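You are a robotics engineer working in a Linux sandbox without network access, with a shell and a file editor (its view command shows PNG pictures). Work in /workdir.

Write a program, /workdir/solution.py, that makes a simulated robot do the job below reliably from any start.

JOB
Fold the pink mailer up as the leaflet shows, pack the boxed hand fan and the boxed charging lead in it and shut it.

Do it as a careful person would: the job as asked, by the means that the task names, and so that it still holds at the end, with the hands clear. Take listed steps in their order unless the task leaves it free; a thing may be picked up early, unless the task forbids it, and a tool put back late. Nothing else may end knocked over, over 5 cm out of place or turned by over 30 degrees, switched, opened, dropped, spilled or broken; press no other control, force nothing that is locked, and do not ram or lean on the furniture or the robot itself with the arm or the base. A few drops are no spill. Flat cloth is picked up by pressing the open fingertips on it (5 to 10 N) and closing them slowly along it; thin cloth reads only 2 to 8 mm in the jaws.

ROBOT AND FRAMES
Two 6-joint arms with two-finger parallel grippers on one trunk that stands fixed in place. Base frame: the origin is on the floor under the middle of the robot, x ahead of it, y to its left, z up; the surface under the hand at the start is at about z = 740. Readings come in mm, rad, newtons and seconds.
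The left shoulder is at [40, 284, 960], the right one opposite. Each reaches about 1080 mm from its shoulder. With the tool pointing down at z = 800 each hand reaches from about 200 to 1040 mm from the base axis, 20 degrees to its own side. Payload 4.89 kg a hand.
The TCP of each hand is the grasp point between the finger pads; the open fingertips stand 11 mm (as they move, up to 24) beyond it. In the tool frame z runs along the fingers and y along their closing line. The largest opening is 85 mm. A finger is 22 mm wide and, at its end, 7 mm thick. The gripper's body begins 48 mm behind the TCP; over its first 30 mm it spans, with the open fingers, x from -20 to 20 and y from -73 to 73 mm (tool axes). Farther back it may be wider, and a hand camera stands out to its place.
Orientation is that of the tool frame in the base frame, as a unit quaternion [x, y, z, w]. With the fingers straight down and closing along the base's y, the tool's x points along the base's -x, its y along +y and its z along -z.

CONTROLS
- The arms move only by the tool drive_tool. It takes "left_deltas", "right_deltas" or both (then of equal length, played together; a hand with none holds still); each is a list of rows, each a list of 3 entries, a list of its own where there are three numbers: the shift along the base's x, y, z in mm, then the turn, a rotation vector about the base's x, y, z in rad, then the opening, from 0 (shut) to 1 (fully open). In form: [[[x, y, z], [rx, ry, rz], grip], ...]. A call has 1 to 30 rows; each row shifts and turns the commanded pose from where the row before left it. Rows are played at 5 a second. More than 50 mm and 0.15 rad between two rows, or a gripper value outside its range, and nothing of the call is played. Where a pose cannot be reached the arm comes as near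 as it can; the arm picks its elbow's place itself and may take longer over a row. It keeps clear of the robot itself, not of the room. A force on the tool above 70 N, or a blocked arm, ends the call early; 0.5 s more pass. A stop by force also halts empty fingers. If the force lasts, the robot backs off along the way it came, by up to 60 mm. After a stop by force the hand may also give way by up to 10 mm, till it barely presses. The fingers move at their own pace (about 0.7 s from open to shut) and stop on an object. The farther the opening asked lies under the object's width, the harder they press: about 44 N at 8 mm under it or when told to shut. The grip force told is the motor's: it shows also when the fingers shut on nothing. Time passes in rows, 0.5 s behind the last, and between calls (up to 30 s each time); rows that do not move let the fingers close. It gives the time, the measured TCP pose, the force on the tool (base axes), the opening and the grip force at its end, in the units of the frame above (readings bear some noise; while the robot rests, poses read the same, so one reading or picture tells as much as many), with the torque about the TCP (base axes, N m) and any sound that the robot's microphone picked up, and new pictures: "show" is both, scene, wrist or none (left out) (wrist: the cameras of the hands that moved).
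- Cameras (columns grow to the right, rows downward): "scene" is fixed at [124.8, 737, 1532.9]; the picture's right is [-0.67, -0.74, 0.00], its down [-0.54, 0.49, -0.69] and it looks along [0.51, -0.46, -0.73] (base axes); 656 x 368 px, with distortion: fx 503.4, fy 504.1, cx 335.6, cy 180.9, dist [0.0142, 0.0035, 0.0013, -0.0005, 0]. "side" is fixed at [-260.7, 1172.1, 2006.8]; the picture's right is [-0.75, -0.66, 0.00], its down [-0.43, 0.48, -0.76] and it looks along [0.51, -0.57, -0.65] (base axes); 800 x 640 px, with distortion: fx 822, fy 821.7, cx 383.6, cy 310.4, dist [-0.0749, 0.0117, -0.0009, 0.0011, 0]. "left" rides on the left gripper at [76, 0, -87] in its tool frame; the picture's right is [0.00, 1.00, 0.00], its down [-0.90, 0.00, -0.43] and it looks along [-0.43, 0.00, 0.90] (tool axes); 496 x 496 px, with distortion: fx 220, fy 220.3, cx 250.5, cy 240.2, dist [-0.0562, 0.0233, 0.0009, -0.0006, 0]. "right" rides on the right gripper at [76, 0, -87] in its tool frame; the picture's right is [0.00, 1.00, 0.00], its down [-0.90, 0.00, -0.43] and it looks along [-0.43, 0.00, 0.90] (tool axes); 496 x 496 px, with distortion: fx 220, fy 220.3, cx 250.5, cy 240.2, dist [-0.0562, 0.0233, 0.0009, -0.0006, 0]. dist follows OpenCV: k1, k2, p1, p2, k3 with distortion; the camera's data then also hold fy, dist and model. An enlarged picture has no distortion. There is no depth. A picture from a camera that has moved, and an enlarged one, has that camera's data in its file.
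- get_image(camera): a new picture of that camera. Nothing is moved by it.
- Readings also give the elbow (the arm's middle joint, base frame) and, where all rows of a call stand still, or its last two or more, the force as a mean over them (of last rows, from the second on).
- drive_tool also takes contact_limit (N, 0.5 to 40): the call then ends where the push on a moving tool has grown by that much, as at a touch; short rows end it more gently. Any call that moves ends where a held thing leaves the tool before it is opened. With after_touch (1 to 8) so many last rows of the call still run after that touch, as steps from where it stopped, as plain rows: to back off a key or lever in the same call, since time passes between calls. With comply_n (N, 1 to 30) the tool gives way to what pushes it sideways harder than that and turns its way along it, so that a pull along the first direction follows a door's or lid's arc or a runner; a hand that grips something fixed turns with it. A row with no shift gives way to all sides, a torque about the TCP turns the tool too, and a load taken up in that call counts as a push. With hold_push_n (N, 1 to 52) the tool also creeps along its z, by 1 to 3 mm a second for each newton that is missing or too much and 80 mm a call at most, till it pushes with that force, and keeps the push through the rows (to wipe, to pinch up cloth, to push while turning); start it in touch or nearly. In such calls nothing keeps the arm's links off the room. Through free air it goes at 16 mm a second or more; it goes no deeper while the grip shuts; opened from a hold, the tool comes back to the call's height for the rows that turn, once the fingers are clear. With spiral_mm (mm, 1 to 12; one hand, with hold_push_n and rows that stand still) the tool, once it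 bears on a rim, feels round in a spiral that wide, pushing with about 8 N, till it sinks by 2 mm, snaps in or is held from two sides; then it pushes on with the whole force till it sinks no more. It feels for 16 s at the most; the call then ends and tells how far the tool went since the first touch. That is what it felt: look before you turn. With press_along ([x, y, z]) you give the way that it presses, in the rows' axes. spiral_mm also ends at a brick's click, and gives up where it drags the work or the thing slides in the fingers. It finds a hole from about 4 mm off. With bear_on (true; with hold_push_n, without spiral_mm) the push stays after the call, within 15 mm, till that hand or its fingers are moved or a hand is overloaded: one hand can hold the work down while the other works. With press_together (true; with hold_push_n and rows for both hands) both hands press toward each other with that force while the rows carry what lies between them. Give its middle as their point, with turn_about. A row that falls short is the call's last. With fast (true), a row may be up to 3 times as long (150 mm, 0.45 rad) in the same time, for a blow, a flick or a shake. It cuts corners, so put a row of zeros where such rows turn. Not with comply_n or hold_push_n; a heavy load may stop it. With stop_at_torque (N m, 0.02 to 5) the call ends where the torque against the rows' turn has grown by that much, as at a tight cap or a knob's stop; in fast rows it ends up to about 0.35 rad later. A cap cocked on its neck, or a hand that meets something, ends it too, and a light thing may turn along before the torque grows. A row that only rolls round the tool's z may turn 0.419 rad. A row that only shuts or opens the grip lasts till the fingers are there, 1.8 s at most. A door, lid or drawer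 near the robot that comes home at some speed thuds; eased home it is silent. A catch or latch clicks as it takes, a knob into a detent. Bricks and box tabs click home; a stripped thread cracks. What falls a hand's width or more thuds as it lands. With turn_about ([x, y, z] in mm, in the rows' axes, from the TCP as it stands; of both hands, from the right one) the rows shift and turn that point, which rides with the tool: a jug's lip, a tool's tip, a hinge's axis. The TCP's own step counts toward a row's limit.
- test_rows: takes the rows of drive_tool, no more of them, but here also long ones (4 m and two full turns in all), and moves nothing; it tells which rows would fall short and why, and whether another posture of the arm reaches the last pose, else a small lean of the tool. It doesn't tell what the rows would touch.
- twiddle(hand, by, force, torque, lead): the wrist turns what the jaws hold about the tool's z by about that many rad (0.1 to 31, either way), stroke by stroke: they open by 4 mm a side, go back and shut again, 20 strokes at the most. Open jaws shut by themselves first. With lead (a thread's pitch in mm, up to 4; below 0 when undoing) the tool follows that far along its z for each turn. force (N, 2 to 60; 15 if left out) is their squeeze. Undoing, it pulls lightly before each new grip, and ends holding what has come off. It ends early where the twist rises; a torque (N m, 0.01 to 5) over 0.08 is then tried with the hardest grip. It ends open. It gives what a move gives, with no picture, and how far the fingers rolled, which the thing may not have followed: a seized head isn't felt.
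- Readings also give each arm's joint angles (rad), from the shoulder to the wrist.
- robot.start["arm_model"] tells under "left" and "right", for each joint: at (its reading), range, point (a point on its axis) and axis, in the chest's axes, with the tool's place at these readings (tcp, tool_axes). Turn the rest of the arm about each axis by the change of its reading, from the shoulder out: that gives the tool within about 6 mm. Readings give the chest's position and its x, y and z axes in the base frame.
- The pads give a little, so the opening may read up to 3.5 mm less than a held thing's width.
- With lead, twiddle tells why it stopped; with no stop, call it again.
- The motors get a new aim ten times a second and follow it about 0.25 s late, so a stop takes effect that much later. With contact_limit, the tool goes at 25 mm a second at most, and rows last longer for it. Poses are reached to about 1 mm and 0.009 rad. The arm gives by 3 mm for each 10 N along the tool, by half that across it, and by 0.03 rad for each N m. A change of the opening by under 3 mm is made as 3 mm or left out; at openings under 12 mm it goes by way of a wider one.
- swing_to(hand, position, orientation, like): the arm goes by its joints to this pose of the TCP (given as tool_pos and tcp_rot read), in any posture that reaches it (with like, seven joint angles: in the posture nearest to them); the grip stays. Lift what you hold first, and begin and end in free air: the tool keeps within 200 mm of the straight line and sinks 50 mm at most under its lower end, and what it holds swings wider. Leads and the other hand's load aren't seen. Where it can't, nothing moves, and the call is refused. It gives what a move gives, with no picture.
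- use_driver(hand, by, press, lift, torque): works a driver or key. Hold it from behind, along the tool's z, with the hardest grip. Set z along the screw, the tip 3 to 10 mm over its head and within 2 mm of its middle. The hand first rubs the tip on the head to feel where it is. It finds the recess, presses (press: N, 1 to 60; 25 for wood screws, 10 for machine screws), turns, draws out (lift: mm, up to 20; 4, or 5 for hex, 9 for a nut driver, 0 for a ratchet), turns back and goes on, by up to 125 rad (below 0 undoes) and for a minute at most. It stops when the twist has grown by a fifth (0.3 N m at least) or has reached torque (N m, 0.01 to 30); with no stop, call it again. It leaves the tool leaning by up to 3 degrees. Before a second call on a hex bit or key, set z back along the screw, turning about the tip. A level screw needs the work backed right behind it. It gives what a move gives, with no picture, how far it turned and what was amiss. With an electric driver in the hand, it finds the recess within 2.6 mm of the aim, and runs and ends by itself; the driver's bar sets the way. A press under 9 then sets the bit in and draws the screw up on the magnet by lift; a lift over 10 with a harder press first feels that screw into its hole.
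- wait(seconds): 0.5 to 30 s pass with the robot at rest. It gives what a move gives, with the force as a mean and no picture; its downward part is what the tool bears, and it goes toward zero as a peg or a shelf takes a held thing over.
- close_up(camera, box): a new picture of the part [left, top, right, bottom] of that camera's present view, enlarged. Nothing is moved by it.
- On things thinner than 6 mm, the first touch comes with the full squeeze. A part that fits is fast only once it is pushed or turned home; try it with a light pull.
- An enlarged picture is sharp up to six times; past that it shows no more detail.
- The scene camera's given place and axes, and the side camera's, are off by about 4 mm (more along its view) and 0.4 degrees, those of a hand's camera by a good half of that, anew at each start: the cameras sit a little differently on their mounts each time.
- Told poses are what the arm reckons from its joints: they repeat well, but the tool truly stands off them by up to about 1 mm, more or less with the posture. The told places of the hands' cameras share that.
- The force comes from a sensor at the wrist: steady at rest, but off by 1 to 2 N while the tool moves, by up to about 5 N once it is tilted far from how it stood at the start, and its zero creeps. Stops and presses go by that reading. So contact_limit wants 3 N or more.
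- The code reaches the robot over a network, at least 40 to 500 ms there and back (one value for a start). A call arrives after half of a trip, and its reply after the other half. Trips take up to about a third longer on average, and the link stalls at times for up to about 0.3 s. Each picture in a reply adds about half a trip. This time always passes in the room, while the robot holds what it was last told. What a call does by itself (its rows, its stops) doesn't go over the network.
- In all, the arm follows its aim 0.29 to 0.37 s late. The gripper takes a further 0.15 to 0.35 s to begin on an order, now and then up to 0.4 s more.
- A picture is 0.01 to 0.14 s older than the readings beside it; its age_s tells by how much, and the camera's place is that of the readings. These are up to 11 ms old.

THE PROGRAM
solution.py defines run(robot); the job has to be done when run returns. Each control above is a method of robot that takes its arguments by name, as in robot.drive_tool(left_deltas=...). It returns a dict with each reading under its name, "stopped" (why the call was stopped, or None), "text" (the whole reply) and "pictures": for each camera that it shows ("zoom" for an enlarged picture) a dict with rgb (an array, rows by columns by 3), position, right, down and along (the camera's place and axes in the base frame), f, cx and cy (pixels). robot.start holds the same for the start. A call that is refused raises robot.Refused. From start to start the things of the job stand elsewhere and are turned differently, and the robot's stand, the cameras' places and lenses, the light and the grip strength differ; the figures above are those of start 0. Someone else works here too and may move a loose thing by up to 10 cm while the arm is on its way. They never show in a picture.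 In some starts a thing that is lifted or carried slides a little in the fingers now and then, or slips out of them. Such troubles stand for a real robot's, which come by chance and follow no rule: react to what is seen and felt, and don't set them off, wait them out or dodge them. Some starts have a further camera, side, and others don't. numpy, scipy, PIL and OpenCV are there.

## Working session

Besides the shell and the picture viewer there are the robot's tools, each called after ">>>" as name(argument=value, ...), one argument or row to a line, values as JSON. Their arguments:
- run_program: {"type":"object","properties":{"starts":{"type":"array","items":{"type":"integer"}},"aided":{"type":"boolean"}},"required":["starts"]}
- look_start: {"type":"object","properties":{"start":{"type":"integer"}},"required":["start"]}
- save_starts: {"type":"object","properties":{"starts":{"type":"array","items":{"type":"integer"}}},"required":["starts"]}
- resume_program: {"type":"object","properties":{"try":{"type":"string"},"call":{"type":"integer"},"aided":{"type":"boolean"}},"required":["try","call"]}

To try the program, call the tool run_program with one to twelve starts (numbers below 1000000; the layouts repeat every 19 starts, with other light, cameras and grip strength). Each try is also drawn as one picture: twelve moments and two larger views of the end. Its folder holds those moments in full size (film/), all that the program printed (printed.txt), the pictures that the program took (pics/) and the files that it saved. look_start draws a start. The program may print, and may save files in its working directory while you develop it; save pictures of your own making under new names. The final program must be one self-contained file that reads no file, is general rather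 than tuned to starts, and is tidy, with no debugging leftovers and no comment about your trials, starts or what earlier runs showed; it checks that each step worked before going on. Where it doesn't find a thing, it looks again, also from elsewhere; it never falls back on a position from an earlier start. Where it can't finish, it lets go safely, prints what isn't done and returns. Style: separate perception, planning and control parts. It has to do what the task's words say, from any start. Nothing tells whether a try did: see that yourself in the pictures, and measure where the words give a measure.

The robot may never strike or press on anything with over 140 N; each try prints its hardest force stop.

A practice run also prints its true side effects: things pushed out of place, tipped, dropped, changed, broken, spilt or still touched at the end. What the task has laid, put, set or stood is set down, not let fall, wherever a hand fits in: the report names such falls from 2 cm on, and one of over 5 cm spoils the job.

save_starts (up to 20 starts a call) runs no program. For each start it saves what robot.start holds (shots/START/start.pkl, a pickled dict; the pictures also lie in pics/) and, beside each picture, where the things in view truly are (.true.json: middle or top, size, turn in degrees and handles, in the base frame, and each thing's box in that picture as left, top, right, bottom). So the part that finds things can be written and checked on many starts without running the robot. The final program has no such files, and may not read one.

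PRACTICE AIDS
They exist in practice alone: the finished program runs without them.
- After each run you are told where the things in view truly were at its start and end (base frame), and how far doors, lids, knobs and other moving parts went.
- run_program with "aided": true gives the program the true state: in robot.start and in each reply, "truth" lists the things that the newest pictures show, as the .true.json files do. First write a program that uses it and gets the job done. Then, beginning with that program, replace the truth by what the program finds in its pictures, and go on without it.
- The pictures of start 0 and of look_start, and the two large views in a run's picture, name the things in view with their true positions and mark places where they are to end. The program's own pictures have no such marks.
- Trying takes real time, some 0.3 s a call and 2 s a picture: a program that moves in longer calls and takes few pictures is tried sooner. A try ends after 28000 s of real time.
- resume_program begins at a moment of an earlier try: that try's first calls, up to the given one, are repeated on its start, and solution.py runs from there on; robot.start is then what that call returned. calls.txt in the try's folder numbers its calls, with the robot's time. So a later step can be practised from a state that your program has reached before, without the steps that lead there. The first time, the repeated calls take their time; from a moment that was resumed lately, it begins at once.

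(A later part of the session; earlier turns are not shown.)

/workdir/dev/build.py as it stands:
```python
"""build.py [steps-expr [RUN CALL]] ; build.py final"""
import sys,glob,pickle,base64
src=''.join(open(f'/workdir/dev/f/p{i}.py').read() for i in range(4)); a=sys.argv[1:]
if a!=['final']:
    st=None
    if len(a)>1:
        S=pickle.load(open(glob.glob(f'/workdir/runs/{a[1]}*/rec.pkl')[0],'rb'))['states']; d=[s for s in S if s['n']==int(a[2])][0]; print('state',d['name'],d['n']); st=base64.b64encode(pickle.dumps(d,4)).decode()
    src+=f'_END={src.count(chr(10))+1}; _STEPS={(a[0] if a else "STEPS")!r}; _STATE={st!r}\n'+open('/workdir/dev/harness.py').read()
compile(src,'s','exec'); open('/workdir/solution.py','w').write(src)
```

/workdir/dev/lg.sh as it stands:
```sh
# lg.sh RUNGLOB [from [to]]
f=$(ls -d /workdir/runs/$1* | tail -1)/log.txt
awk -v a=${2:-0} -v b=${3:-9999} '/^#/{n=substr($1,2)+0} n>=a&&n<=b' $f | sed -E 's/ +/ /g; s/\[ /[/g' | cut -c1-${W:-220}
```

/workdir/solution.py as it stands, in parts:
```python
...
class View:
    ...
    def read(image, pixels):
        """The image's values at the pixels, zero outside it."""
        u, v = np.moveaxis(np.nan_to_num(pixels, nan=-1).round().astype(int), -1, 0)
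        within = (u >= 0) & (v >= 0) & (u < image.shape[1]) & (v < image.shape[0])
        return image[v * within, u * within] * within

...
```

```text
truly, parts that move: pink mailer right inner wall turns from 90 (shut) to 0 (open) degrees: 0 at the start, 0 to 109.3 on the way, 91.1 at the end; pink mailer right wall top turns from 90 (shut) to 0 (open) degrees: 0 at the start, -1.3 to 98.5 on the way, 88.4 at the end; pink mailer front wall turns from 90 (shut) to 0 (open) degrees: 0 at the start, 0 to 147.7 on the way, 89.3 at the end; pink mailer left front ear turns from 90 (shut) to 0 (open) degrees: -0 at the start, -29.9 to 158.7 on the way, 89.6 at the end; pink mailer right outer wall turns from 90 (shut) to 0 (open) degrees: 0 at the start, 0 to 90.3 on the way, 89.6 at the end; pink mailer right front ear turns from 90 (shut) to 0 (open) degrees: -0 at the start, -29.9 to 154.7 on the way, 89.6 at the end; pink mailer left outer wall turns from 90 (shut) to 0 (open) degrees: 0 at the start, -0.8 to 90.3 on the way, 89.6 at the end; pink mailer right back ear turns from 90 (shut) to 0 (open) degrees: 0 at the start, -37.9 to 151.3 on the way, 89.6 at the end
The mailer is folded, packed and shut.

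start 335: the program ran to its end; ended at 721 s after 357 calls; force stops 0; side effects: none; picture: runs/062_start335/film.png
truly, at the start (base frame, mm): pink mailer middle [603.0, 268.0, 741.0], turned -104.0 degrees; boxed hand fan middle [526.0, -90.0, 758.0], turned 26.0 degrees; pink mailer inside top [607.0, 267.0, 743.0], turned -104.0 degrees; boxed charging lead middle [756.0, -99.0, 749.0], turned -48.0 degrees; pink mailer left wall top middle [649.0, 449.0, 741.0], turned to 0.0 degrees (shut 90.0, open 0.0); pink mailer left outer wall middle [639.0, 410.0, 741.0], turned to -0.0 degrees (shut 90.0, open 0.0); pink mailer left inner wall middle [659.0, 488.0, 741.0], turned to 0.0 degrees (shut 90.0, open 0.0); pink mailer left back ear middle [736.0, 374.0, 741.0], turned to 0.0 degrees (shut 90.0, open 0.0); pink mailer left front ear middle [537.0, 425.0, 741.0], turned to -0.0 degrees (shut 90.0, open 0.0); pink mailer right inner wall middle [547.0, 48.0, 741.0], turned to 0.0 degrees (shut 90.0, open 0.0); pink mailer left lid wing middle [835.0, 339.0, 741.0], turned to 0.0 degrees (shut 90.0, open 0.0); pink mailer back wall middle [704.0, 243.0, 741.0], turned to -0.0 degrees (shut 90.0, open 0.0); pink mailer right wall top middle [557.0, 87.0, 741.0], turned to 0.0 degrees (shut 90.0, open 0.0); pink mailer front wall middle [502.0, 294.0, 741.0], turned to 0.0 degrees (shut 90.0, open 0.0); mailer leaflet middle [807.0, 682.0, 873.0], turned -80.0 degrees; electric cross screwdriver middle [563.0, -421.0, 899.0], turned 0.0 degrees
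truly, at the end (base frame, mm): pink mailer middle [663.0, 191.0, 741.0], turned -89.0 degrees; boxed hand fan middle [640.0, 189.0, 761.0], turned 91.0 degrees; pink mailer inside top [667.0, 191.0, 743.0], turned -89.0 degrees; boxed charging lead middle [694.0, 190.0, 752.0], turned -89.0 degrees; pink mailer right wall top middle [665.0, 86.0, 817.0], turned to 88.9 degrees (shut 90.0, open 0.0); pink mailer left wall top middle [662.0, 296.0, 817.0], turned to 89.1 degrees (shut 90.0, open 0.0); pink mailer right lid wing middle [665.0, 94.0, 787.0], turned to 89.2 degrees (shut 90.0, open 0.0); pink mailer right outer wall middle [665.0, 83.0, 779.0], turned to 89.6 degrees (shut 90.0, open 0.0); pink mailer left lid wing middle [662.0, 289.0, 787.0], turned to 89.2 degrees (shut 90.0, open 0.0); pink mailer left outer wall middle [662.0, 300.0, 779.0], turned to 89.6 degrees (shut 90.0, open 0.0); pink mailer left back ear middle [697.0, 297.0, 777.0], turned to 89.6 degrees (shut 90.0, open 0.0); pink mailer right back ear middle [701.0, 87.0, 777.0], turned to 89.6 degrees (shut 90.0, open 0.0); pink mailer right inner wall middle [665.0, 90.0, 780.0], turned to 90.5 degrees (shut 90.0, open 0.0); pink mailer left inner wall middle [662.0, 293.0, 780.0], turned to 90.3 degrees (shut 90.0, open 0.0); pink mailer right front ear middle [628.0, 85.0, 778.0], turned to 89.6 degrees (shut 90.0, open 0.0); pink mailer left front ear middle [625.0, 296.0, 778.0], turned to 89.6 degrees (shut 90.0, open 0.0)
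truly, parts that move: pink mailer left wall top turns from 90 (shut) to 0 (open) degrees: 0 at the start, -0.8 to 99.3 on the way, 89.1 at the end; pink mailer left outer wall turns from 90 (shut) to 0 (open) degrees: -0 at the start, -1.1 to 90.3 on the way, 89.6 at the end; pink mailer left inner wall turns from 90 (shut) to 0 (open) degrees: 0 at the start, 0 to 109.7 on the way, 90.3 at the end; pink mailer left back ear turns from 90 (shut) to 0 (open) degrees: 0 at the start, -45.9 to 153.9 on the way, 89.6 at the end; pink mailer left front ear turns from 90 (shut) to 0 (open) degrees: -0 at the start, -34.4 to 155.6 on the way, 89.6 at the end; pink mailer right inner wall turns from 90 (shut) to 0 (open) degrees: 0 at the start, 0 to 110.3 on the way, 90.5 at the end; pink mailer left lid wing turns from 90 (shut) to 0 (open) degrees: 0 at the start, 0 to 95.9 on the way, 89.2 at the end; pink mailer back wall turns from 90 (shut) to 0 (open) degrees: -0 at the start, -0 to 152.7 on the way, 91 at the end
The mailer is folded, packed and shut.
```

```bash
cd /workdir; ls runs/062_start325/film; python3 - <<'EOF'
import glob,cv2,numpy as np
def pics(d): return sorted(glob.glob(d+'/pics/*.png'),key=lambda f:int(f.split('/')[-1].split('_')[0]))
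T=[]
for d in sorted(glob.glob('runs/062_*')):
    F=pics(d); print(d[-3:],len(F),end='; ')
    ims=[cv2.resize(cv2.imread(f),(250,250),interpolation=cv2.INTER_AREA) for f in (F[-7],F[-2],F[-1])]
    cv2.putText(ims[0],d[-3:],(5,240),0,0.8,(0,255,255),2); T.append(np.hstack(ims))
cv2.imwrite('pics/end062.png',np.vstack([np.hstack(T[i:i+2]) for i in range(0,12,2)]))
EOF
```

```text
00_0s.png
01_29s.png
02_67s.png
03_93s.png
04_123s.png
05_162s.png
06_223s.png
07_280s.png
08_349s.png
09_434s.png
10_568s.png
11_685s.png
320 77; 321 81; 322 77; 323 77; 324 77; 325 77; 326 77; 327 77; 329 77; 331 77; 333 77; 335 77; 
```

View /workdir/pics/end062.png

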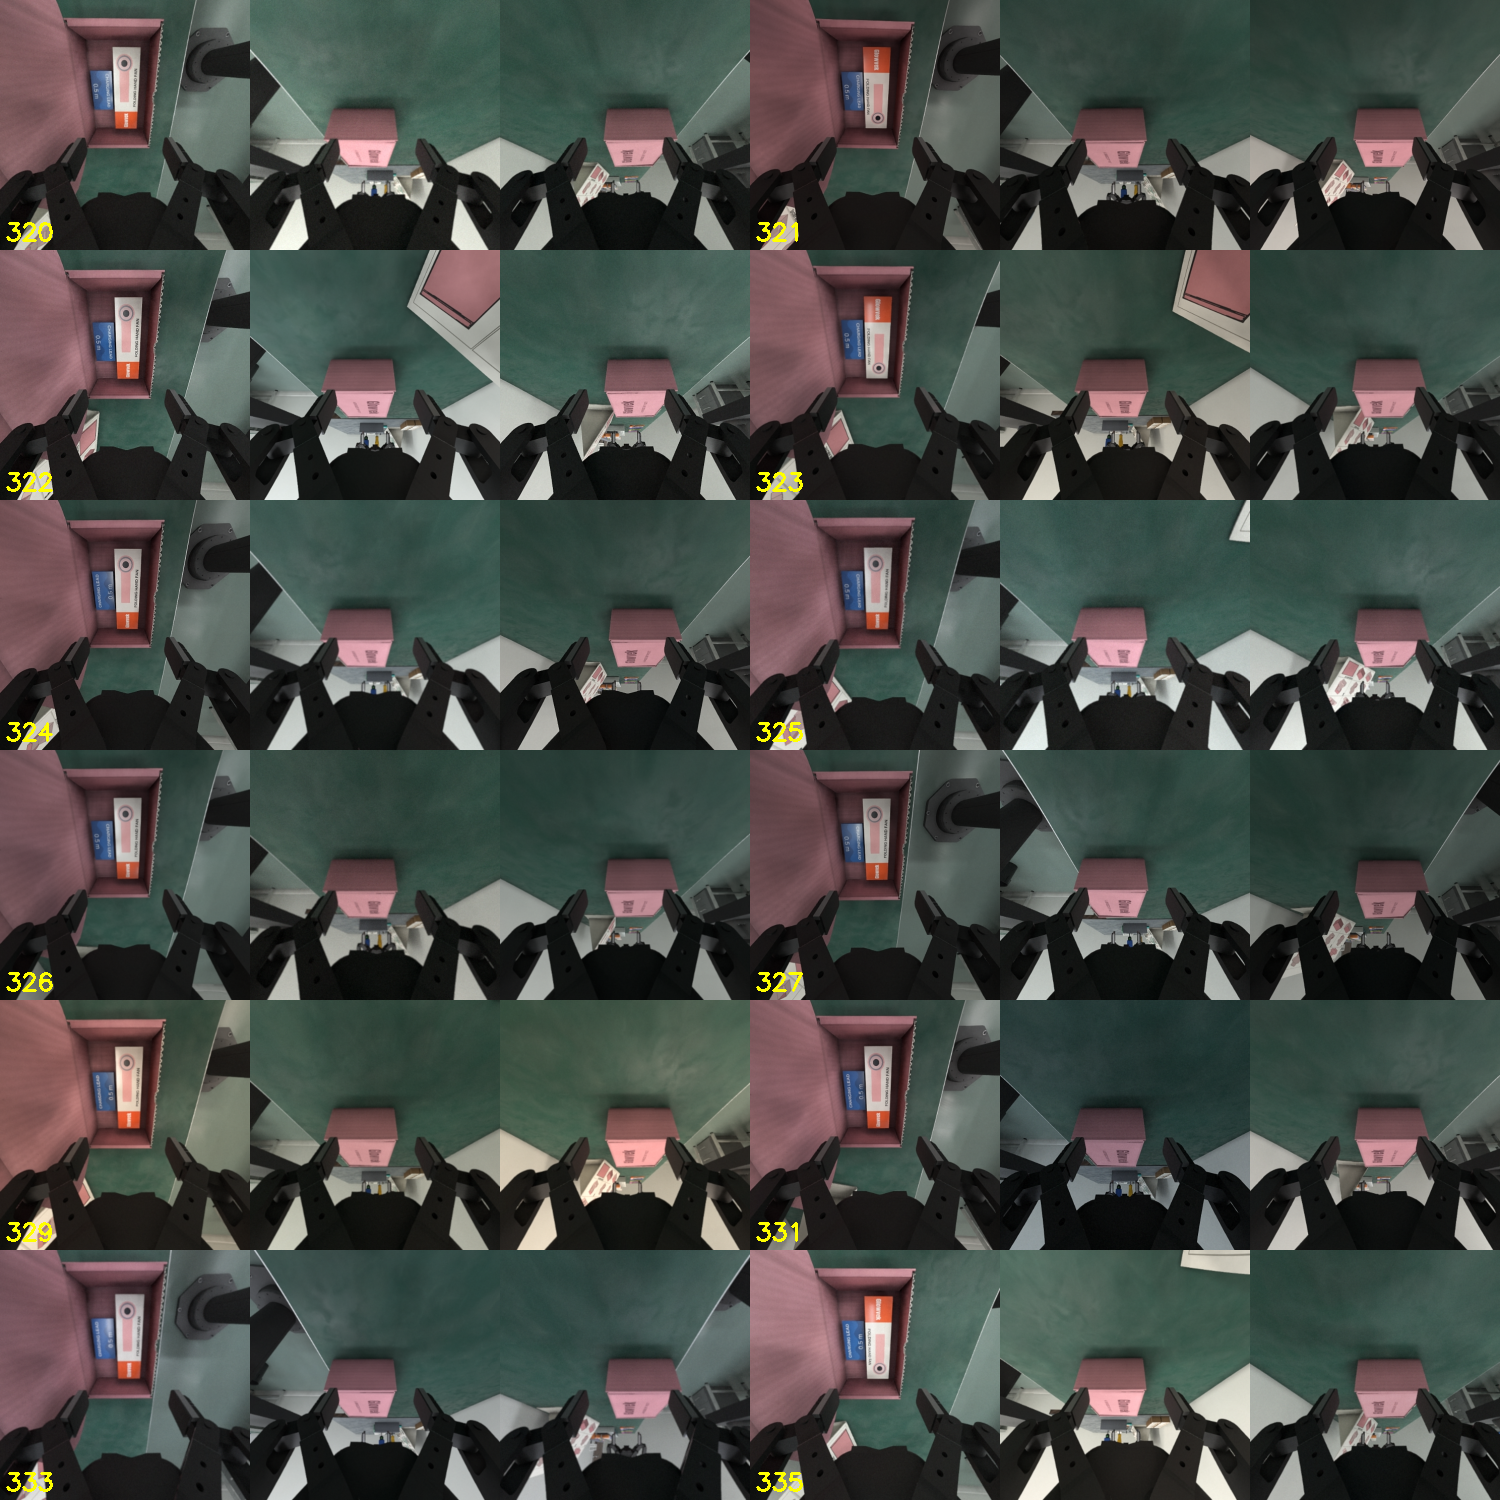

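```bash
cd /workdir; cp solution.py dev/v/062/solution_final.py; python3 - <<'EOF'
import glob,cv2,numpy as np
def pics(d): return sorted(glob.glob(d+'/pics/*.png'),key=lambda f:int(f.split('/')[-1].split('_')[0]))
for s in (320,321): print(''.join(f.split('_')[-1][0] for f in pics(f'runs/062_start{s}')))
F=pics('runs/062_start321'); G=[(i,f) for i,f in enumerate(F) if i>=50 and 'right' in f][:15]; T=[]
for i,f in G:
    im=cv2.resize(cv2.imread(f),(280,280),interpolation=cv2.INTER_AREA); cv2.putText(im,str(i),(5,270),0,0.8,(0,255,255),2); T.append(im)
cv2.imwrite('pics/p321.png',np.vstack([np.hstack(T[i:i+5]) for i in range(0,15,5)]))
EOF
cd dev; python3 build.py "(('lean',lambda cell: log('LEAN',lean_lid_back(cell,LEFT))),)+STEPS[4:]" 056_start304 81
```

```text
slrslrlrlrlrlrlrlrlrlrlrlrlrlrlrlrlrlrlrlrlrlrrrlrlrlrrrllrrlrrlrrrllrrlrlrlr
slrslrlrlrlrlrlrlrlrlrlrlrlrlrlrlrlrlrlrlrlrlrrrlrlrlrrrlrrrllrrlrrlrrrllrrlrlrlr
state fold the ears in 81
```

View /workdir/pics/p321.png

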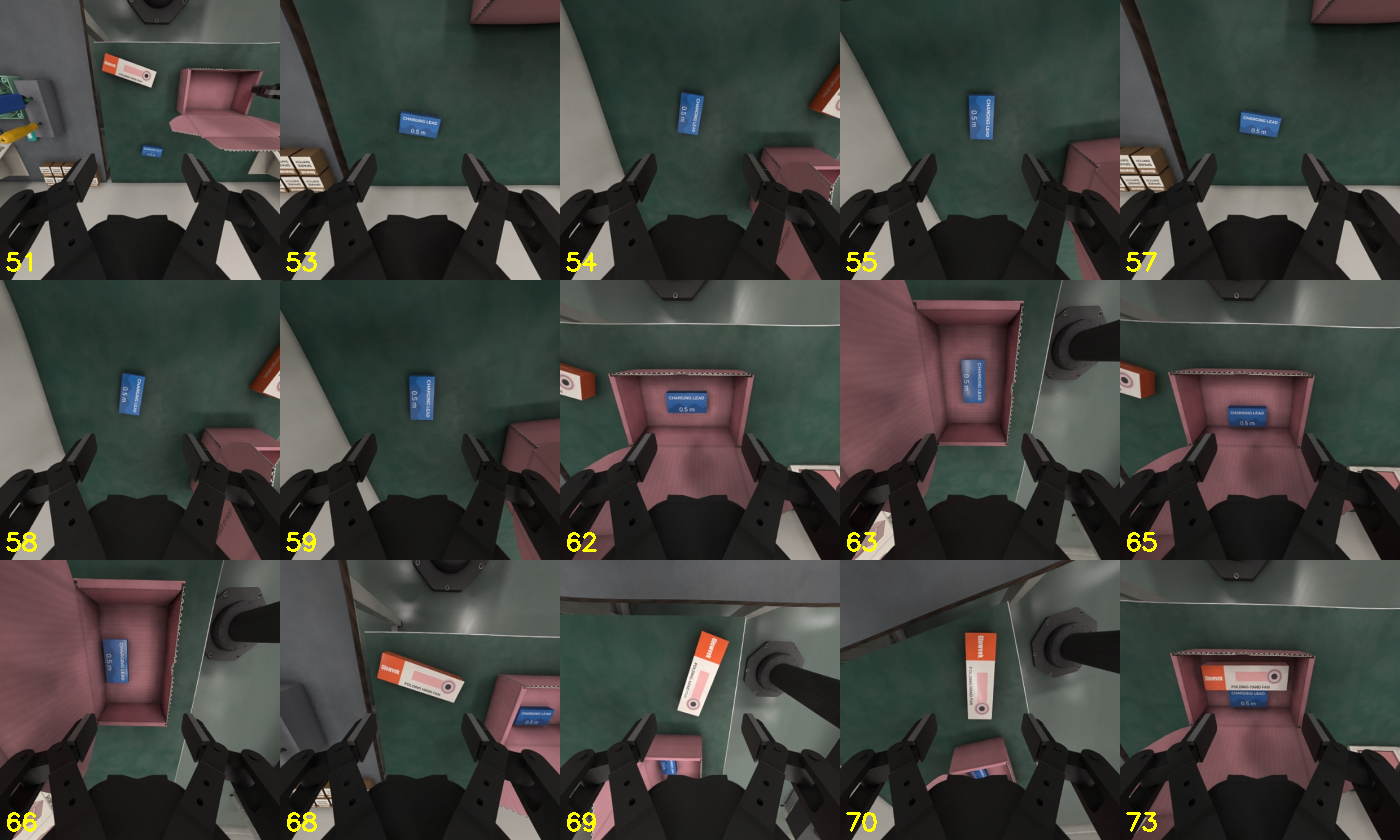

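>>> resume_program(
  try="056_start304",
  call=81,
  aided=true,
)

```text
start 304: the program ran to its end; ended at 704 s after 293 calls; force stops 0; side effects: none; picture: runs/063_start304/film.png
truly, at the start (base frame, mm): pink mailer middle [576.0, 110.0, 741.0], turned -114.0 degrees; boxed hand fan middle [637.0, -236.0, 758.0], turned 93.0 degrees; pink mailer inside top [579.0, 109.0, 743.0], turned -114.0 degrees; boxed charging lead middle [762.0, -195.0, 749.0], turned 73.0 degrees; pink mailer left inner wall middle [669.0, 318.0, 741.0], turned to 0.0 degrees (shut 90.0, open 0.0); pink mailer left wall top middle [652.0, 281.0, 741.0], turned to 0.0 degrees (shut 90.0, open 0.0); pink mailer left outer wall middle [636.0, 244.0, 741.0], turned to -0.0 degrees (shut 90.0, open 0.0); pink mailer left front ear middle [538.0, 276.0, 741.0], turned to -0.0 degrees (shut 90.0, open 0.0); pink mailer left back ear middle [725.0, 191.0, 741.0], turned to 0.0 degrees (shut 90.0, open 0.0); mailer leaflet middle [804.0, 544.0, 873.0], turned -82.0 degrees; electric cross screwdriver middle [563.0, -521.0, 899.0], turned 0.0 degrees; pink mailer right lid wing middle [713.0, -89.0, 741.0], turned to 0.0 degrees (shut 90.0, open 0.0); pink mailer front wall middle [481.0, 153.0, 741.0], turned to 0.0 degrees (shut 90.0, open 0.0); pink mailer right back ear middle [614.0, -55.0, 741.0], turned to 0.0 degrees (shut 90.0, open 0.0); pink mailer left lid wing middle [816.0, 140.0, 741.0], turned to 0.0 degrees (shut 90.0, open 0.0); pink mailer right inner wall middle [483.0, -97.0, 741.0], turned to 0.0 degrees (shut 90.0, open 0.0)
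truly, at the end (base frame, mm): pink mailer middle [649.0, 95.0, 741.0], turned -90.0 degrees; boxed hand fan middle [629.0, 97.0, 761.0], turned 90.0 degrees; boxed charging lead middle [685.0, 95.0, 752.0], turned 89.0 degrees; pink mailer right wall top middle [648.0, -11.0, 817.0], turned to 88.9 degrees (shut 90.0, open 0.0); pink mailer left wall top middle [650.0, 200.0, 817.0], turned to 89.8 degrees (shut 90.0, open 0.0); pink mailer right lid wing middle [649.0, -3.0, 786.0], turned to 89.2 degrees (shut 90.0, open 0.0); pink mailer left lid wing middle [650.0, 192.0, 786.0], turned to 89.2 degrees (shut 90.0, open 0.0); pink mailer right outer wall middle [648.0, -14.0, 779.0], turned to 89.6 degrees (shut 90.0, open 0.0); pink mailer left outer wall middle [650.0, 203.0, 779.0], turned to 89.6 degrees (shut 90.0, open 0.0); pink mailer right inner wall middle [648.0, -7.0, 780.0], turned to 90.6 degrees (shut 90.0, open 0.0); pink mailer left back ear middle [686.0, 199.0, 777.0], turned to 89.6 degrees (shut 90.0, open 0.0); pink mailer left inner wall middle [650.0, 196.0, 780.0], turned to 89.7 degrees (shut 90.0, open 0.0); pink mailer right front ear middle [612.0, -10.0, 778.0], turned to 89.6 degrees (shut 90.0, open 0.0); pink mailer left front ear middle [613.0, 200.0, 778.0], turned to 89.6 degrees (shut 90.0, open 0.0); pink mailer lid middle [649.0, 95.0, 815.0], turned to 90.5 degrees (shut 90.0, open 0.0); mailer leaflet middle [804.0, 544.0, 873.0], turned -82.0 degrees
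truly, parts that move: pink mailer left inner wall turns from 90 (shut) to 0 (open) degrees: 0 at the start, 0 to 108.1 on the way, 89.7 at the end; pink mailer left wall top turns from 90 (shut) to 0 (open) degrees: 0 at the start, -0.8 to 99.6 on the way, 89.8 at the end; pink mailer left outer wall turns from 90 (shut) to 0 (open) degrees: -0 at the start, -2.2 to 90.3 on the way, 89.6 at the end; pink mailer left front ear turns from 90 (shut) to 0 (open) degrees: -0 at the start, -36.5 to 152.1 on the way, 89.6 at the end; pink mailer left back ear turns from 90 (shut) to 0 (open) degrees: 0 at the start, -27.8 to 152.2 on the way, 89.6 at the end; pink mailer right lid wing turns from 90 (shut) to 0 (open) degrees: 0 at the start, 0 to 96.1 on the way, 89.2 at the end; pink mailer front wall turns from 90 (shut) to 0 (open) degrees: 0 at the start, 0 to 149.2 on the way, 89.3 at the end; pink mailer right back ear turns from 90 (shut) to 0 (open) degrees: 0 at the start, -27.8 to 150.7 on the way, 89.6 at the end
The mailer is folded, packed and shut.
```

```bash
cd /workdir; bash dev/lg.sh 063_start304 81 100 2>&1 | head -60; cd dev; python3 build.py final; cmp ../solution.py v/062/solution_final.py && echo SAME; wc -l ../solution.py
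```

```text
#82 144 lean_lid_back:1211 L[-139 28 152][2 -1 1]g85.3 x=563 y=125 yaw=-90 z=742 lF=-17 lB=-12 F=83 rB=-12 L=22 B=92 rF=-17 T=13 fan[637 -236 758 93 0] lead[762 -195 749 73 0]
#83 146 lean_lid_back:1213 L[-130 59 148][3 0 4]g3.1 L=18
#84 148 pinch:1095 L[-130 59 148][3 0 4]g3.1 
#85 151 lean_lid_back:1216 L[-130 103 142][2 0 5]g3.1 L=-25 B=88
#86 156 lean_lid_back:1217 
#87 158 lean_lid_back:1218 L[-129 73 150][3 -1 2]g2.9 L=-6
#88 160 lean_lid_back:1219 L[-132 73 152][3 -1 2]g50.7 L=-4
#89 165 lean_lid_back:1220 L[-214 22 190][0 0 -1]g85.3 
 look#92 lean_lid_back:1222 x1 n157 s0.69 [0.4 1. 0.1] B=85/88? L=-5/-4? F=84/83? 0.7s
LEAN True
== fold the ears in after #92
== fold_ears -1 after #92
#93 171 fold_ears:1284 L[-224 -18 110][1 -1 1]g0.0 
#94 173 fold_ears:1287 L[-149 124 15][2 -1 1]g0.0 B=85
#95 176 fold_ears:1288 L[-92 22 15][1 -1 1]g0.0 lB=120 B=88
#96 178 fold_ears:1290 L[-195 7 40][2 -2 1]g0.0 lB=60
#97 180 fold_ears:1287 L[-150 -120 15][2 -2 2]g0.0 
#98 183 fold_ears:1288 L[-93 -18 18][-2 -7 11]g0.0 lF=115 lB=75 F=87 B=78
#99 184 fold_ears:1290 L[-195 -3 40][3 -1 1]g0.0 lF=58 lB=60
#100 187 fold_ears:1291 L[-200 6 42][0 0 0]g73.6 
SAME
1751 ../solution.py
```

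```bash
cd /workdir; cat runs/062_start321/printed.txt | head -40; wc -l runs/062_start32*/calls.txt; tail -70 runs/062_start321/calls.txt | cut -c1-220
```

```text
The mailer is folded, packed and shut.
  353 runs/062_start320/calls.txt
  369 runs/062_start321/calls.txt
  357 runs/062_start322/calls.txt
  351 runs/062_start323/calls.txt
  355 runs/062_start324/calls.txt
  358 runs/062_start325/calls.txt
  358 runs/062_start326/calls.txt
  355 runs/062_start327/calls.txt
  352 runs/062_start329/calls.txt
 3208 total
300 536.8 s get_image
301 540.5 s drive_tool
302 541.6 s wait
303 541.7 s get_image
304 545.1 s drive_tool
305 546.2 s wait
306 546.3 s get_image
307 547.6 s drive_tool
308 550.4 s drive_tool
309 553.1 s drive_tool
310 555.1 s drive_tool
311 556.5 s drive_tool
312 557.6 s wait
313 557.7 s get_image
314 560.2 s drive_tool
315 564.7 s drive_tool
316 567.1 s drive_tool
317 568.6 s drive_tool
318 569.8 s wait
319 569.8 s get_image
320 573.6 s drive_tool
321 574.6 s wait
322 574.7 s get_image
323 578.4 s drive_tool
324 579.5 s wait
325 579.7 s get_image
326 583.6 s drive_tool
327 584.6 s wait
328 584.7 s get_image
329 584.9 s get_image
330 587.6 s drive_tool
331 590.6 s drive_tool
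332 593.1 s drive_tool
333 596.0 s drive_tool
334 600.9 s drive_tool
335 606.5 s wait
336 608.3 s drive_tool
337 611.1 s drive_tool
338 614.0 s drive_tool
339 617.6 s drive_tool
340 618.7 s wait
341 618.8 s get_image
342 619.0 s get_image
343 621.2 s drive_tool
344 624.9 s drive_tool
345 627.6 s drive_tool
346 631.8 s drive_tool
347 636.0 s drive_tool
348 638.2 s drive_tool
349 642.7 s drive_tool
350 645.1 s drive_tool
351 647.8 s drive_tool
352 652.4 s drive_tool
353 655.9 s drive_tool
354 657.5 s drive_tool
355 658.6 s drive_tool
356 660.8 s drive_tool
357 662.0 s drive_tool
358 663.2 s drive_tool
359 664.4 s drive_tool
360 673.0 s wait
361 674.9 s drive_tool
362 677.3 s drive_tool
363 678.4 s wait
364 678.5 s get_image
365 678.7 s get_image
366 681.0 s drive_tool
367 682.6 s drive_tool
368 684.4 s drive_tool
369 686.0 s drive_tool
```

```bash
cd /workdir; grep -n -i -E "open\(|pickle|truth|imwrite|\.save\(|np\.load|start [0-9]|trial|debug|TODO|log\(|earlier run|practice" solution.py; echo ---; grep -n -E "^(def|class) |^# " solution.py | sed -n 1,200p
```

```text
378:    def adopt(trial):
379:        for mount, part in zip(mounts, trial[len(names):].reshape(-1, 6)):
381:        return {**state, **dict(zip(names, trial))}
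383:    def project(trial):
384:        frames = shape.frames(adopt(trial))
478:            trials = poses + random.normal(0, step, poses.shape) * (random.random(poses.shape) < 0.5)
479:            results = score(trials)
481:            poses[better], scores[better] = trials[better], results[better]
506:    def score(trial, name):
507:        seen = sum(float(np.vdot(image, silhouette(shape, trial, view)))
509:        return seen - 5 * abs(trial[name] - state[name])
514:        best = max(({**best, name: angle} for angle in angles), key=lambda trial: score(trial, name))
---
19:# ================================================================================================
20:# Models
21:# ================================================================================================
41:def sin(angle):
45:def cos(angle):
49:def unit(vector):
54:def turn(axis, angle):
59:class Frame:
94:class Panel:
116:def at_height(points, height):
120:class Shape:
149:def rectangle(x0, x1, y0, y1):
153:def mailer_shape():
183:class Carton(Shape):
214:# ================================================================================================
215:# Perception
216:# ================================================================================================
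221:def white_balance(picture):
228:class View:
303:def outline(shape, frames, eye, beyond):
321:def placed(frames, points):
325:def search(shape, state, views, shift, swing, steps):
343:def find_edges(shape, view, pixels, normals, reach):
362:def merit(fit):
366:def refine(shape, state, spread, views, reaches=(12, 6, 3, 3), calibrate=False):
421:def locate(shape, state, views, shift, swing, **spread):
429:def find(shape, views, yaw, swing, **spread):
448:def locate_tumbled(carton, last, views):
490:def silhouette(shape, state, view):
502:def scan_folds(shape, state, views, names):
518:class Room:
563:# ================================================================================================
564:# Planning
565:# ================================================================================================
579:def tip_length(grip):
584:def pointing(back, camera):
591:def jaws_along_y(side, tilt=0.0):
595:def jaws_along_x(side, tilt=0.0):
599:def tips_at(frame, point, axes, grip, finger=None, behind=0.0):
609:def shifted(target, shift):
613:def reach_margin(side, target):
622:def within_reach(side, target):
633:def overview(side, offset):
639:def over_blank(box, side):
644:def perch(box, side, along_x=False):
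651:def low_perch(box, side):
656:def holding_axes(box, spot):
664:def zone(x0, x1, y0, y1):
670:# What a stage of the work asks of the mailer's place: the best place for the arms, the zones that
671:# should be free (with a weight each) and the fingertip places that an upright hand has to reach.
684:def low_outline(state):
691:def choose_place(site, state, edge, clearance):
707:def plan_slide(state, goal, clearance):
721:def astride_wall(box, side, height, grip):
726:def outside_wall(box, side, height, grip, tilt=0.0, away=0.0):
732:def lid_frame(box, back, lid):
738:def wing_target(box, side, lid, wing, grip, away=0.0):
745:def tuck_target(box, lid, tuck, grip, away=0.0):
751:def cap_target(box, lid, tuck, away=0.0):
759:def press_target(box, lid, tilt):
765:def round_the_lid(box, start, end):
775:def upright_over(target, height):
782:def spare_seat(box, carton, edge, clearance):
793:def viewpoints(box, middle):
803:def extent(box, carton, state):
809:def is_stowed(box, carton, state):
815:def hand_points(grip):
826:# A way to take a carton. `seat` is the frame under the carton once the fingers have squared it up,
827:# `tool` the tool's frame in that one, `opening` the grip to come with and `lean` the tool's tilt
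828:# along the carton.
832:def holding(grasp, seat, grip=0):
838:def plan_grasp(carton, state, height, obstacles):
863:# ================================================================================================
864:# Control
865:# ================================================================================================
874:class Failure(Exception):
878:class Arms:
986:class Cell:
1040:def survey(cell):
1065:def hold_down(cell, side, spot, axes):
1080:def hold_side_flap(cell, side):
1084:def let_go(cell, side):
1093:def pinch(cell, thickness, *sides):
1099:def slide(cell, site, spot, axes, thickness):
1119:# ---- Folding -----------------------------------------------------------------------------------
1122:def pry(cell, side, edge, outward, camera, arc, raised=0.0):
1151:def edge_arc(links, top):
1161:def under_wall(end, x, angle, radius, drop=0.0):
1167:def fold_front_wall(cell):
1203:def lean_lid_back(cell, side):
1226:def fold_back_wall(cell):
1271:def fold_ears(cell, side):
1304:def square_walls(cell):
1321:def fold_all_ears(cell):
1329:def lift_side_flap(cell, side):
1342:def roll_side_flap(cell, side, folds):
1361:def lock_side_wall(cell, side):
1387:def fold_side_wall(cell, side):
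1420:def fold_side_walls(cell):
1431:# ---- Packing -----------------------------------------------------------------------------------
1434:def travel(cell, target, **options):
1439:def carton_views(cell, *sides):
1443:def sight_carton(cell, carton):
1454:def inspect_carton(cell, carton):
1469:def pick_up(cell, carton, grasp):
1490:def carry(cell, carton, *targets, **options):
1501:def put_in(cell, carton, grasp, descent):
1516:def put_aside(cell, carton, grasp):
1526:def release(cell, grasp):
1535:def pack(cell, carton, height, descent):
1559:def make_room_to_pack(cell):
1565:def find_goods(cell):
1571:def pack_lead(cell):
1591:def pack_fan(cell):
1596:# ---- Shutting ----------------------------------------------------------------------------------
1599:def bend_tuck_flap(cell):
1630:def fold_wings(cell):
1655:def leave_wing(cell, side):
1661:def push_lid(cell, *stages):
1670:def steer_tuck_flap(cell):
1682:def press_lid(cell):
1687:def shut_lid(cell):
1711:def clear_hand(cell, side):
1737:def run(robot):
```

```bash
cd /workdir; paste <(sed -n 280,332p runs/062_start321/calls.txt) <(sed -n 278,330p runs/062_start320/calls.txt) | column -t -s$'\t'; ls runs/062_start321 runs/062_start321/pics | tail -30
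```

```text
337_right.json
337_right.png
339_left.json
339_left.png
343_right.json
343_right.png
346_right.json
346_right.png
349_right.json
349_right.png
356_left.json
356_left.png
363_left.json
363_left.png
366_right.json
366_right.png
369_right.json
369_right.png
372_left.json
372_left.png
373_right.json
373_right.png
386_left.json
386_left.png
387_right.json
387_right.png
411_left.json
411_left.png
412_right.json
412_right.pngbash: column: command not found
```

```bash
cd /workdir; sed -n 1,40p solution.py; sed -n 1431,1596p solution.py; sed -n 1685,1751p solution.py
```

```text
"""Fold a flat roll-end mailer, pack two boxed goods in it and shut it, with two arms.

The file has four parts: the models of the things, perception (fitting the models to the hand
cameras' pictures), planning (where the mailer and the hands should go) and control.

Lengths are in mm and angles in degrees. The mailer's own frame has its origin on the table under
the middle of its floor, X to its right, Y toward its lid and Z up. A side is -1 (left) or +1
(right); the hand of that side works on it.
"""
import re
from collections import namedtuple
from itertools import product

import cv2
import numpy as np
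from scipy import ndimage
from scipy.spatial.transform import Rotation

# ================================================================================================
# Models
# ================================================================================================

TABLE_Z = 740.0
LEFT, RIGHT = -1, 1
SIDES = (LEFT, RIGHT)
NAME = {LEFT: "left", RIGHT: "right"}
UP = np.array([0.0, 0.0, 1.0])
PLACE = ("x", "y", "yaw")
POSE = ("x", "y", "z", "yaw", "pitch", "roll")

CARD = 3.0                      # thickness of the card
HALF_X, HALF_Y = 108.3, 66.5    # from the floor's middle to the creases round it
WALL, SIDE_WALL = 74.5, 75.0    # heights of the front and back walls, and of the side walls
RIM = 6.8                       # the strip on top of a side wall
INNER = 73.5                    # the inner side wall
LID = 129.0
TUCK = 70.5
WING_X = 96.4                   # from the lid's middle to a wing's crease


# ---- Packing -----------------------------------------------------------------------------------


def travel(cell, target, **options):
    """Takes the right hand to a target, round the open lid."""
    return cell.arms.go(RIGHT, *round_the_lid(cell.box, cell.arms.aim[RIGHT], target), **options)


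def carton_views(cell, *sides):
    return [view.tell_cartons(cell.mailer) for view in cell.views(*sides)]


def sight_carton(cell, carton):
    """Looks for a carton from high up."""
    for offset in LOOKOUTS:
        travel(cell, overview(RIGHT, offset))
        fit = find(carton, carton_views(cell, RIGHT), 0, 90) or find(carton, carton_views(cell, LEFT), 0, 90)
        if fit:
            cell.goods[carton] = fit.state
            return
    raise Failure(f"the {carton.name} was not found")


def inspect_carton(cell, carton):
    """Finds out how a carton lies, by looking at it from two sides. Returns its state."""
    for _ in range(ATTEMPTS + 1):
        views = []
        for target in viewpoints(cell.box, Frame.of(cell.goods[carton]).origin):
            travel(cell, target)
            views += carton_views(cell, RIGHT)
        fit = locate_tumbled(carton, cell.goods[carton], views)
        if fit.convincing:
            cell.goods[carton] = fit.state
            return fit.state
        sight_carton(cell, carton)
    raise Failure(f"the {carton.name} can't be made out in the pictures")


def pick_up(cell, carton, grasp):
    """Grips a carton, if it still lies where it did, and lifts it. Returns whether it came along."""
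    arms, state = cell.arms, cell.goods[carton]
    target = holding(grasp, grasp.seat, grasp.opening)
    near = shifted(target, -25 * target.axes[:, 2])
    travel(cell, upright_over(near, 100))
    fit = refine(carton, state, dict.fromkeys(PLACE, 2), carton_views(cell, RIGHT), (4, 3))
    if not fit.convincing or np.abs(carton.corners(fit.state) - carton.corners(state)).max() > 8:
        return False
    arms.go(RIGHT, shifted(near, UP * 25))
    if not arms.go(RIGHT, near, target, contact_limit=6):
        return False
    arms.grip(0, RIGHT, rows=7)
    x, y, _ = grasp.seat.origin
    seat = Frame.of({"x": x, "y": y, "z": CARRY_HEIGHT, "yaw": grasp.seat.yaw})
    x, y, _ = cell.box.local(seat.origin)
    if abs(x) < HALF_X and abs(y) < HALF_Y:
        seat = cell.box @ Frame([x, -8, CARRY_HEIGHT])
    return carry(cell, carton, within_reach(RIGHT, holding(grasp, seat)), step=20)


def carry(cell, carton, *targets, **options):
    """Moves the carton in the right hand, noting where it gets to. Returns whether it is still held."""
    arms = cell.arms
    gap = arms.gap(RIGHT)
    if gap < carton.size.min() - 4:
        return False
    arms.go(RIGHT, *targets, carrying=True, **options)
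    cell.goods[carton] = {**cell.goods[carton], **dict(zip("xy", arms.aim[RIGHT].position))}
    return "held thing" not in str(arms.reply["stopped"]) and arms.gap(RIGHT) > gap - 4


def put_in(cell, carton, grasp, descent):
    """Lowers the held carton into the mailer through (Y, Z, tilt). Returns whether it got to the floor."""
    def over_floor(x, y, z, tilt=0.0):
        return holding(grasp, cell.box @ Frame([x, y, z], turn([1, 0, 0], -tilt)))

    entry = over_floor(np.clip(cell.box.local(grasp.seat.origin)[0], 0, 280), -15, CARRY_HEIGHT)
    if not carry(cell, carton, *round_the_lid(cell.box, cell.arms.aim[RIGHT], entry)):
        return False
    cell.look(sides=(LEFT,))
    way = [over_floor(0, *point) for point in descent]
    return (carry(cell, carton, over_floor(0, -8, CARRY_HEIGHT), way[0])
            and carry(cell, carton, *way[1:], step=5, contact_limit=5)
            and cell.arms.aim[RIGHT].position[2] - way[-1].position[2] < 18)


def put_aside(cell, carton, grasp):
    """Sets the held carton down flat beside the mailer, to be taken afresh."""
    others = {shape: state for shape, state in cell.goods.items() if shape is not carton}
    seat = spare_seat(cell.box, carton, cell.room.edge, cell.room.clearance(others))
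    high, low, down = (holding(grasp, seat @ Frame(UP * z)) for z in (CARRY_HEIGHT, 40, -5))
    lifted = shifted(cell.arms.aim[RIGHT], UP * (high.position - cell.arms.aim[RIGHT].position))
    if carry(cell, carton, lifted, *round_the_lid(cell.box, lifted, high), low):
        carry(cell, carton, down, step=5, contact_limit=5)


def release(cell, grasp):
    """Opens the right hand just enough, and takes it up."""
    arms = cell.arms
    loose = max(arms.gap(RIGHT), grasp.width) / JAW + 0.12
    arms.grip(np.clip(loose, arms.aim[RIGHT].grip, 1), RIGHT, rows=6)
    near = shifted(arms.aim[RIGHT], -25 * arms.aim[RIGHT].axes[:, 2])
    arms.go(RIGHT, within_reach(RIGHT, near), upright_over(near, 80))


def pack(cell, carton, height, descent):
    """Puts a carton into the mailer. One that slips, even into the mailer, is taken again and set down."""
    set_down = False
    for _ in range(4 * ATTEMPTS):
        cell.look(sides=(LEFT,))
        state = inspect_carton(cell, carton)
        others = {shape: where for shape, where in cell.goods.items() if shape is not carton}
        stowed = is_stowed(cell.box, carton, state)
        if stowed and set_down:
            return
        grasp = plan_grasp(carton, state, height, {MAILER: cell.mailer, **others})
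        if grasp is None:
            if stowed:
                return
            make_room_to_pack(cell)
            continue
        held = pick_up(cell, carton, grasp)
        set_down = held and abs(grasp.lean) < 20 and put_in(cell, carton, grasp, descent)
        if held and not set_down:
            put_aside(cell, carton, grasp)
        release(cell, grasp)
    raise Failure(f"the {carton.name} could not be put into the mailer")


def make_room_to_pack(cell):
    travel(cell, overview(RIGHT, LOOKOUTS[0]))
    slide(cell, PACKING_SITE, (-HALF_X + RIM / 2, -15), jaws_along_x(LEFT), RIM + CARD)
    cell.arms.go(LEFT, perch(cell.box, LEFT, along_x=True))


def find_goods(cell):
    for carton in (LEAD, FAN):
        sight_carton(cell, carton)
    make_room_to_pack(cell)


def pack_lead(cell):
    """Sets the lead down in the middle of the mailer and pushes it toward the back wall."""
    def push(y, z):
        return tips_at(cell.box, [np.clip((low[0] + high[0]) / 2, -25, 25), y, z], jaws_along_x(RIGHT), 0.6)

    pack(cell, LEAD, 4, [(0, 88, 0), (0, 0, 0)])
    for _ in range(ATTEMPTS + 1):
        low, high = extent(cell.box, LEAD, cell.goods[LEAD])
        if low[1] > 7:
            return
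        start = np.clip(low[1] - 19, -51, -15)
        cell.arms.go(RIGHT, push(-15, 130), push(start, 90))
        if cell.arms.go(RIGHT, push(start, 8), contact_limit=6):
            cell.arms.go(RIGHT, push(1, 8), step=10)
        cell.arms.go(RIGHT, push(-12, 25), push(-15, 100))
        cell.look(sides=(LEFT,))
        inspect_carton(cell, LEAD)
    raise Failure("the boxed charging lead leaves no room for the fan")


def pack_fan(cell):
    """Sets the fan down in front of the lead, tilted so that the fingers clear the front wall."""
    pack(cell, FAN, 20, [(-5, 85, 0), (-16, 34, 12), (-20, 26, 12), (-20, 5, 12)])


# ---- Shutting ----------------------------------------------------------------------------------


def shut_lid(cell):
    """Folds the wings in, steers the tuck flap in and presses the lid home, then looks across it."""
    arms, flaps = cell.arms, ("tuck", "left wing", "right wing")
    for _ in range(ATTEMPTS):
        if cell.mailer["lid"] > 55:
            arms.go(RIGHT, shifted(press_target(cell.box, 80, 10), UP * 80))
            press_lid(cell)
        else:
            fold_wings(cell)
            if steer_tuck_flap(cell):
                press_lid(cell)
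        arms.rise(RIGHT, 100)
        arms.play({side: [perch(cell.box, side), low_perch(cell.box, side)] for side in SIDES})
        cell.expect(dict.fromkeys(("lid", *flaps), 90))
        cell.look("lid", *flaps)
        tucked = all(cell.mailer[name] > 75 for name in flaps)
        if tucked and cell.mailer["lid"] > 85:
            return
        if not tucked and cell.mailer["lid"] > 55:
            break
        arms.go(RIGHT, perch(cell.box, RIGHT))
    raise Failure("the lid doesn't stay shut with its flaps inside")


def clear_hand(cell, side):
    """Sets down what a hand may be carrying, opens its fingers and takes it up."""
    arms = cell.arms
    if arms.aim[side].grip == 0 and arms.gap(side) > 15:
        down = shifted(arms.aim[side], UP * (TABLE_Z + 20 - arms.aim[side].position[2]))
        arms.go(side, down, step=5, contact_limit=5, carrying=True)
    arms.grip(np.clip(arms.gap(side) / JAW + 0.2, arms.aim[side].grip, 1), side)
    back = shifted(arms.aim[side], -70 * arms.aim[side].axes[:, 2])
    arms.go(side, within_reach(side, back), within_reach(side, shifted(back, UP * 40)))


STEPS = (
    ("find the mailer", survey),
    ("fold the front wall up", fold_front_wall),
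    ("make room to fold", lambda cell: slide(cell, FOLDING_SITE, (-40, -HALF_Y), jaws_along_y(LEFT), CARD)),
    ("fold the back wall up", fold_back_wall),
    ("fold the ears in", fold_all_ears),
    ("roll the side walls over", fold_side_walls),
    ("find the goods", find_goods),
    ("pack the boxed charging lead", pack_lead),
    ("pack the boxed hand fan", pack_fan),
    ("bend the tuck flap", bend_tuck_flap),
    ("shut the lid", shut_lid),
)


def run(robot):
    cell = Cell(robot)
    for index, (_, step) in enumerate(STEPS):
        try:
            step(cell)
        except (Failure, robot.Refused) as error:
            print(f"Stopped: {error}. Not done: {'; '.join(name for name, _ in STEPS[index:])}.")
            break
    else:
        print("The mailer is folded, packed and shut.")
    for side in SIDES:
        try:
            clear_hand(cell, side)
        except (Failure, robot.Refused) as error:
            print(f"The {NAME[side]} hand could not be taken clear: {error}.")
```

```bash
cd /workdir; paste <(tail -n 110 runs/062_start321/calls.txt | head -62) <(tail -n 110 runs/062_start320/calls.txt | head -62); python3 -m pyflakes solution.py 2>&1 | head; python3 -c "import ast;ast.parse(open('solution.py').read());print('parses')"
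```

```text
260 467.1 s wait	244 469.8 s wait
261 467.2 s get_image	245 470.1 s get_image
262 470.6 s drive_tool	246 474.5 s drive_tool
263 471.7 s wait	247 475.7 s wait
264 471.8 s get_image	248 476.0 s get_image
265 473.1 s drive_tool	249 477.4 s drive_tool
266 475.8 s drive_tool	250 480.2 s drive_tool
267 479.0 s drive_tool	251 483.1 s drive_tool
268 480.8 s drive_tool	252 484.9 s drive_tool
269 484.1 s drive_tool	253 487.5 s drive_tool
270 485.2 s wait	254 488.8 s wait
271 485.3 s get_image	255 489.0 s get_image
272 487.4 s drive_tool	256 491.7 s drive_tool
273 491.9 s drive_tool	257 496.3 s drive_tool
274 494.3 s drive_tool	258 498.7 s drive_tool
275 495.9 s drive_tool	259 500.6 s drive_tool
276 497.0 s wait	260 501.8 s wait
277 497.1 s get_image	261 502.0 s get_image
278 500.8 s drive_tool	262 505.9 s drive_tool
279 501.9 s wait	263 507.1 s wait
280 502.0 s get_image	264 507.3 s get_image
281 505.7 s drive_tool	265 511.2 s drive_tool
282 506.8 s wait	266 512.4 s wait
283 506.9 s get_image	267 512.7 s get_image
284 512.7 s drive_tool	268 519.1 s drive_tool
285 516.7 s drive_tool	269 523.2 s drive_tool
286 518.5 s drive_tool	270 525.0 s drive_tool
287 519.9 s drive_tool	271 526.5 s drive_tool
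288 521.0 s wait	272 527.7 s wait
289 521.1 s get_image	273 527.9 s get_image
290 522.6 s drive_tool	274 530.0 s drive_tool
291 523.7 s wait	275 531.2 s wait
292 523.8 s get_image	276 531.5 s get_image
293 527.5 s drive_tool	277 535.3 s drive_tool
294 528.6 s wait	278 536.5 s wait
295 528.7 s get_image	279 536.8 s get_image
296 531.9 s wait	280 540.3 s wait
297 531.9 s get_image	281 540.5 s get_image
298 535.7 s drive_tool	282 544.4 s drive_tool
299 536.8 s wait	283 545.6 s wait
300 536.8 s get_image	284 545.8 s get_image
301 540.5 s drive_tool	285 549.7 s drive_tool
302 541.6 s wait	286 550.9 s wait
303 541.7 s get_image	287 551.2 s get_image
304 545.1 s drive_tool	288 556.4 s drive_tool
305 546.2 s wait	289 557.6 s wait
306 546.3 s get_image	290 557.9 s get_image
307 547.6 s drive_tool	291 559.3 s drive_tool
308 550.4 s drive_tool	292 562.1 s drive_tool
309 553.1 s drive_tool	293 565.2 s drive_tool
310 555.1 s drive_tool	294 567.0 s drive_tool
311 556.5 s drive_tool	295 569.9 s drive_tool
312 557.6 s wait	296 571.1 s wait
313 557.7 s get_image	297 571.3 s get_image
314 560.2 s drive_tool	298 574.3 s drive_tool
315 564.7 s drive_tool	299 578.9 s drive_tool
316 567.1 s drive_tool	300 581.3 s drive_tool
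317 568.6 s drive_tool	301 583.0 s drive_tool
318 569.8 s wait	302 584.2 s wait
319 569.8 s get_image	303 584.4 s get_image
320 573.6 s drive_tool	304 588.3 s drive_tool
321 574.6 s wait	305 589.5 s wait
python3.13: No module named pyflakes
parses
```

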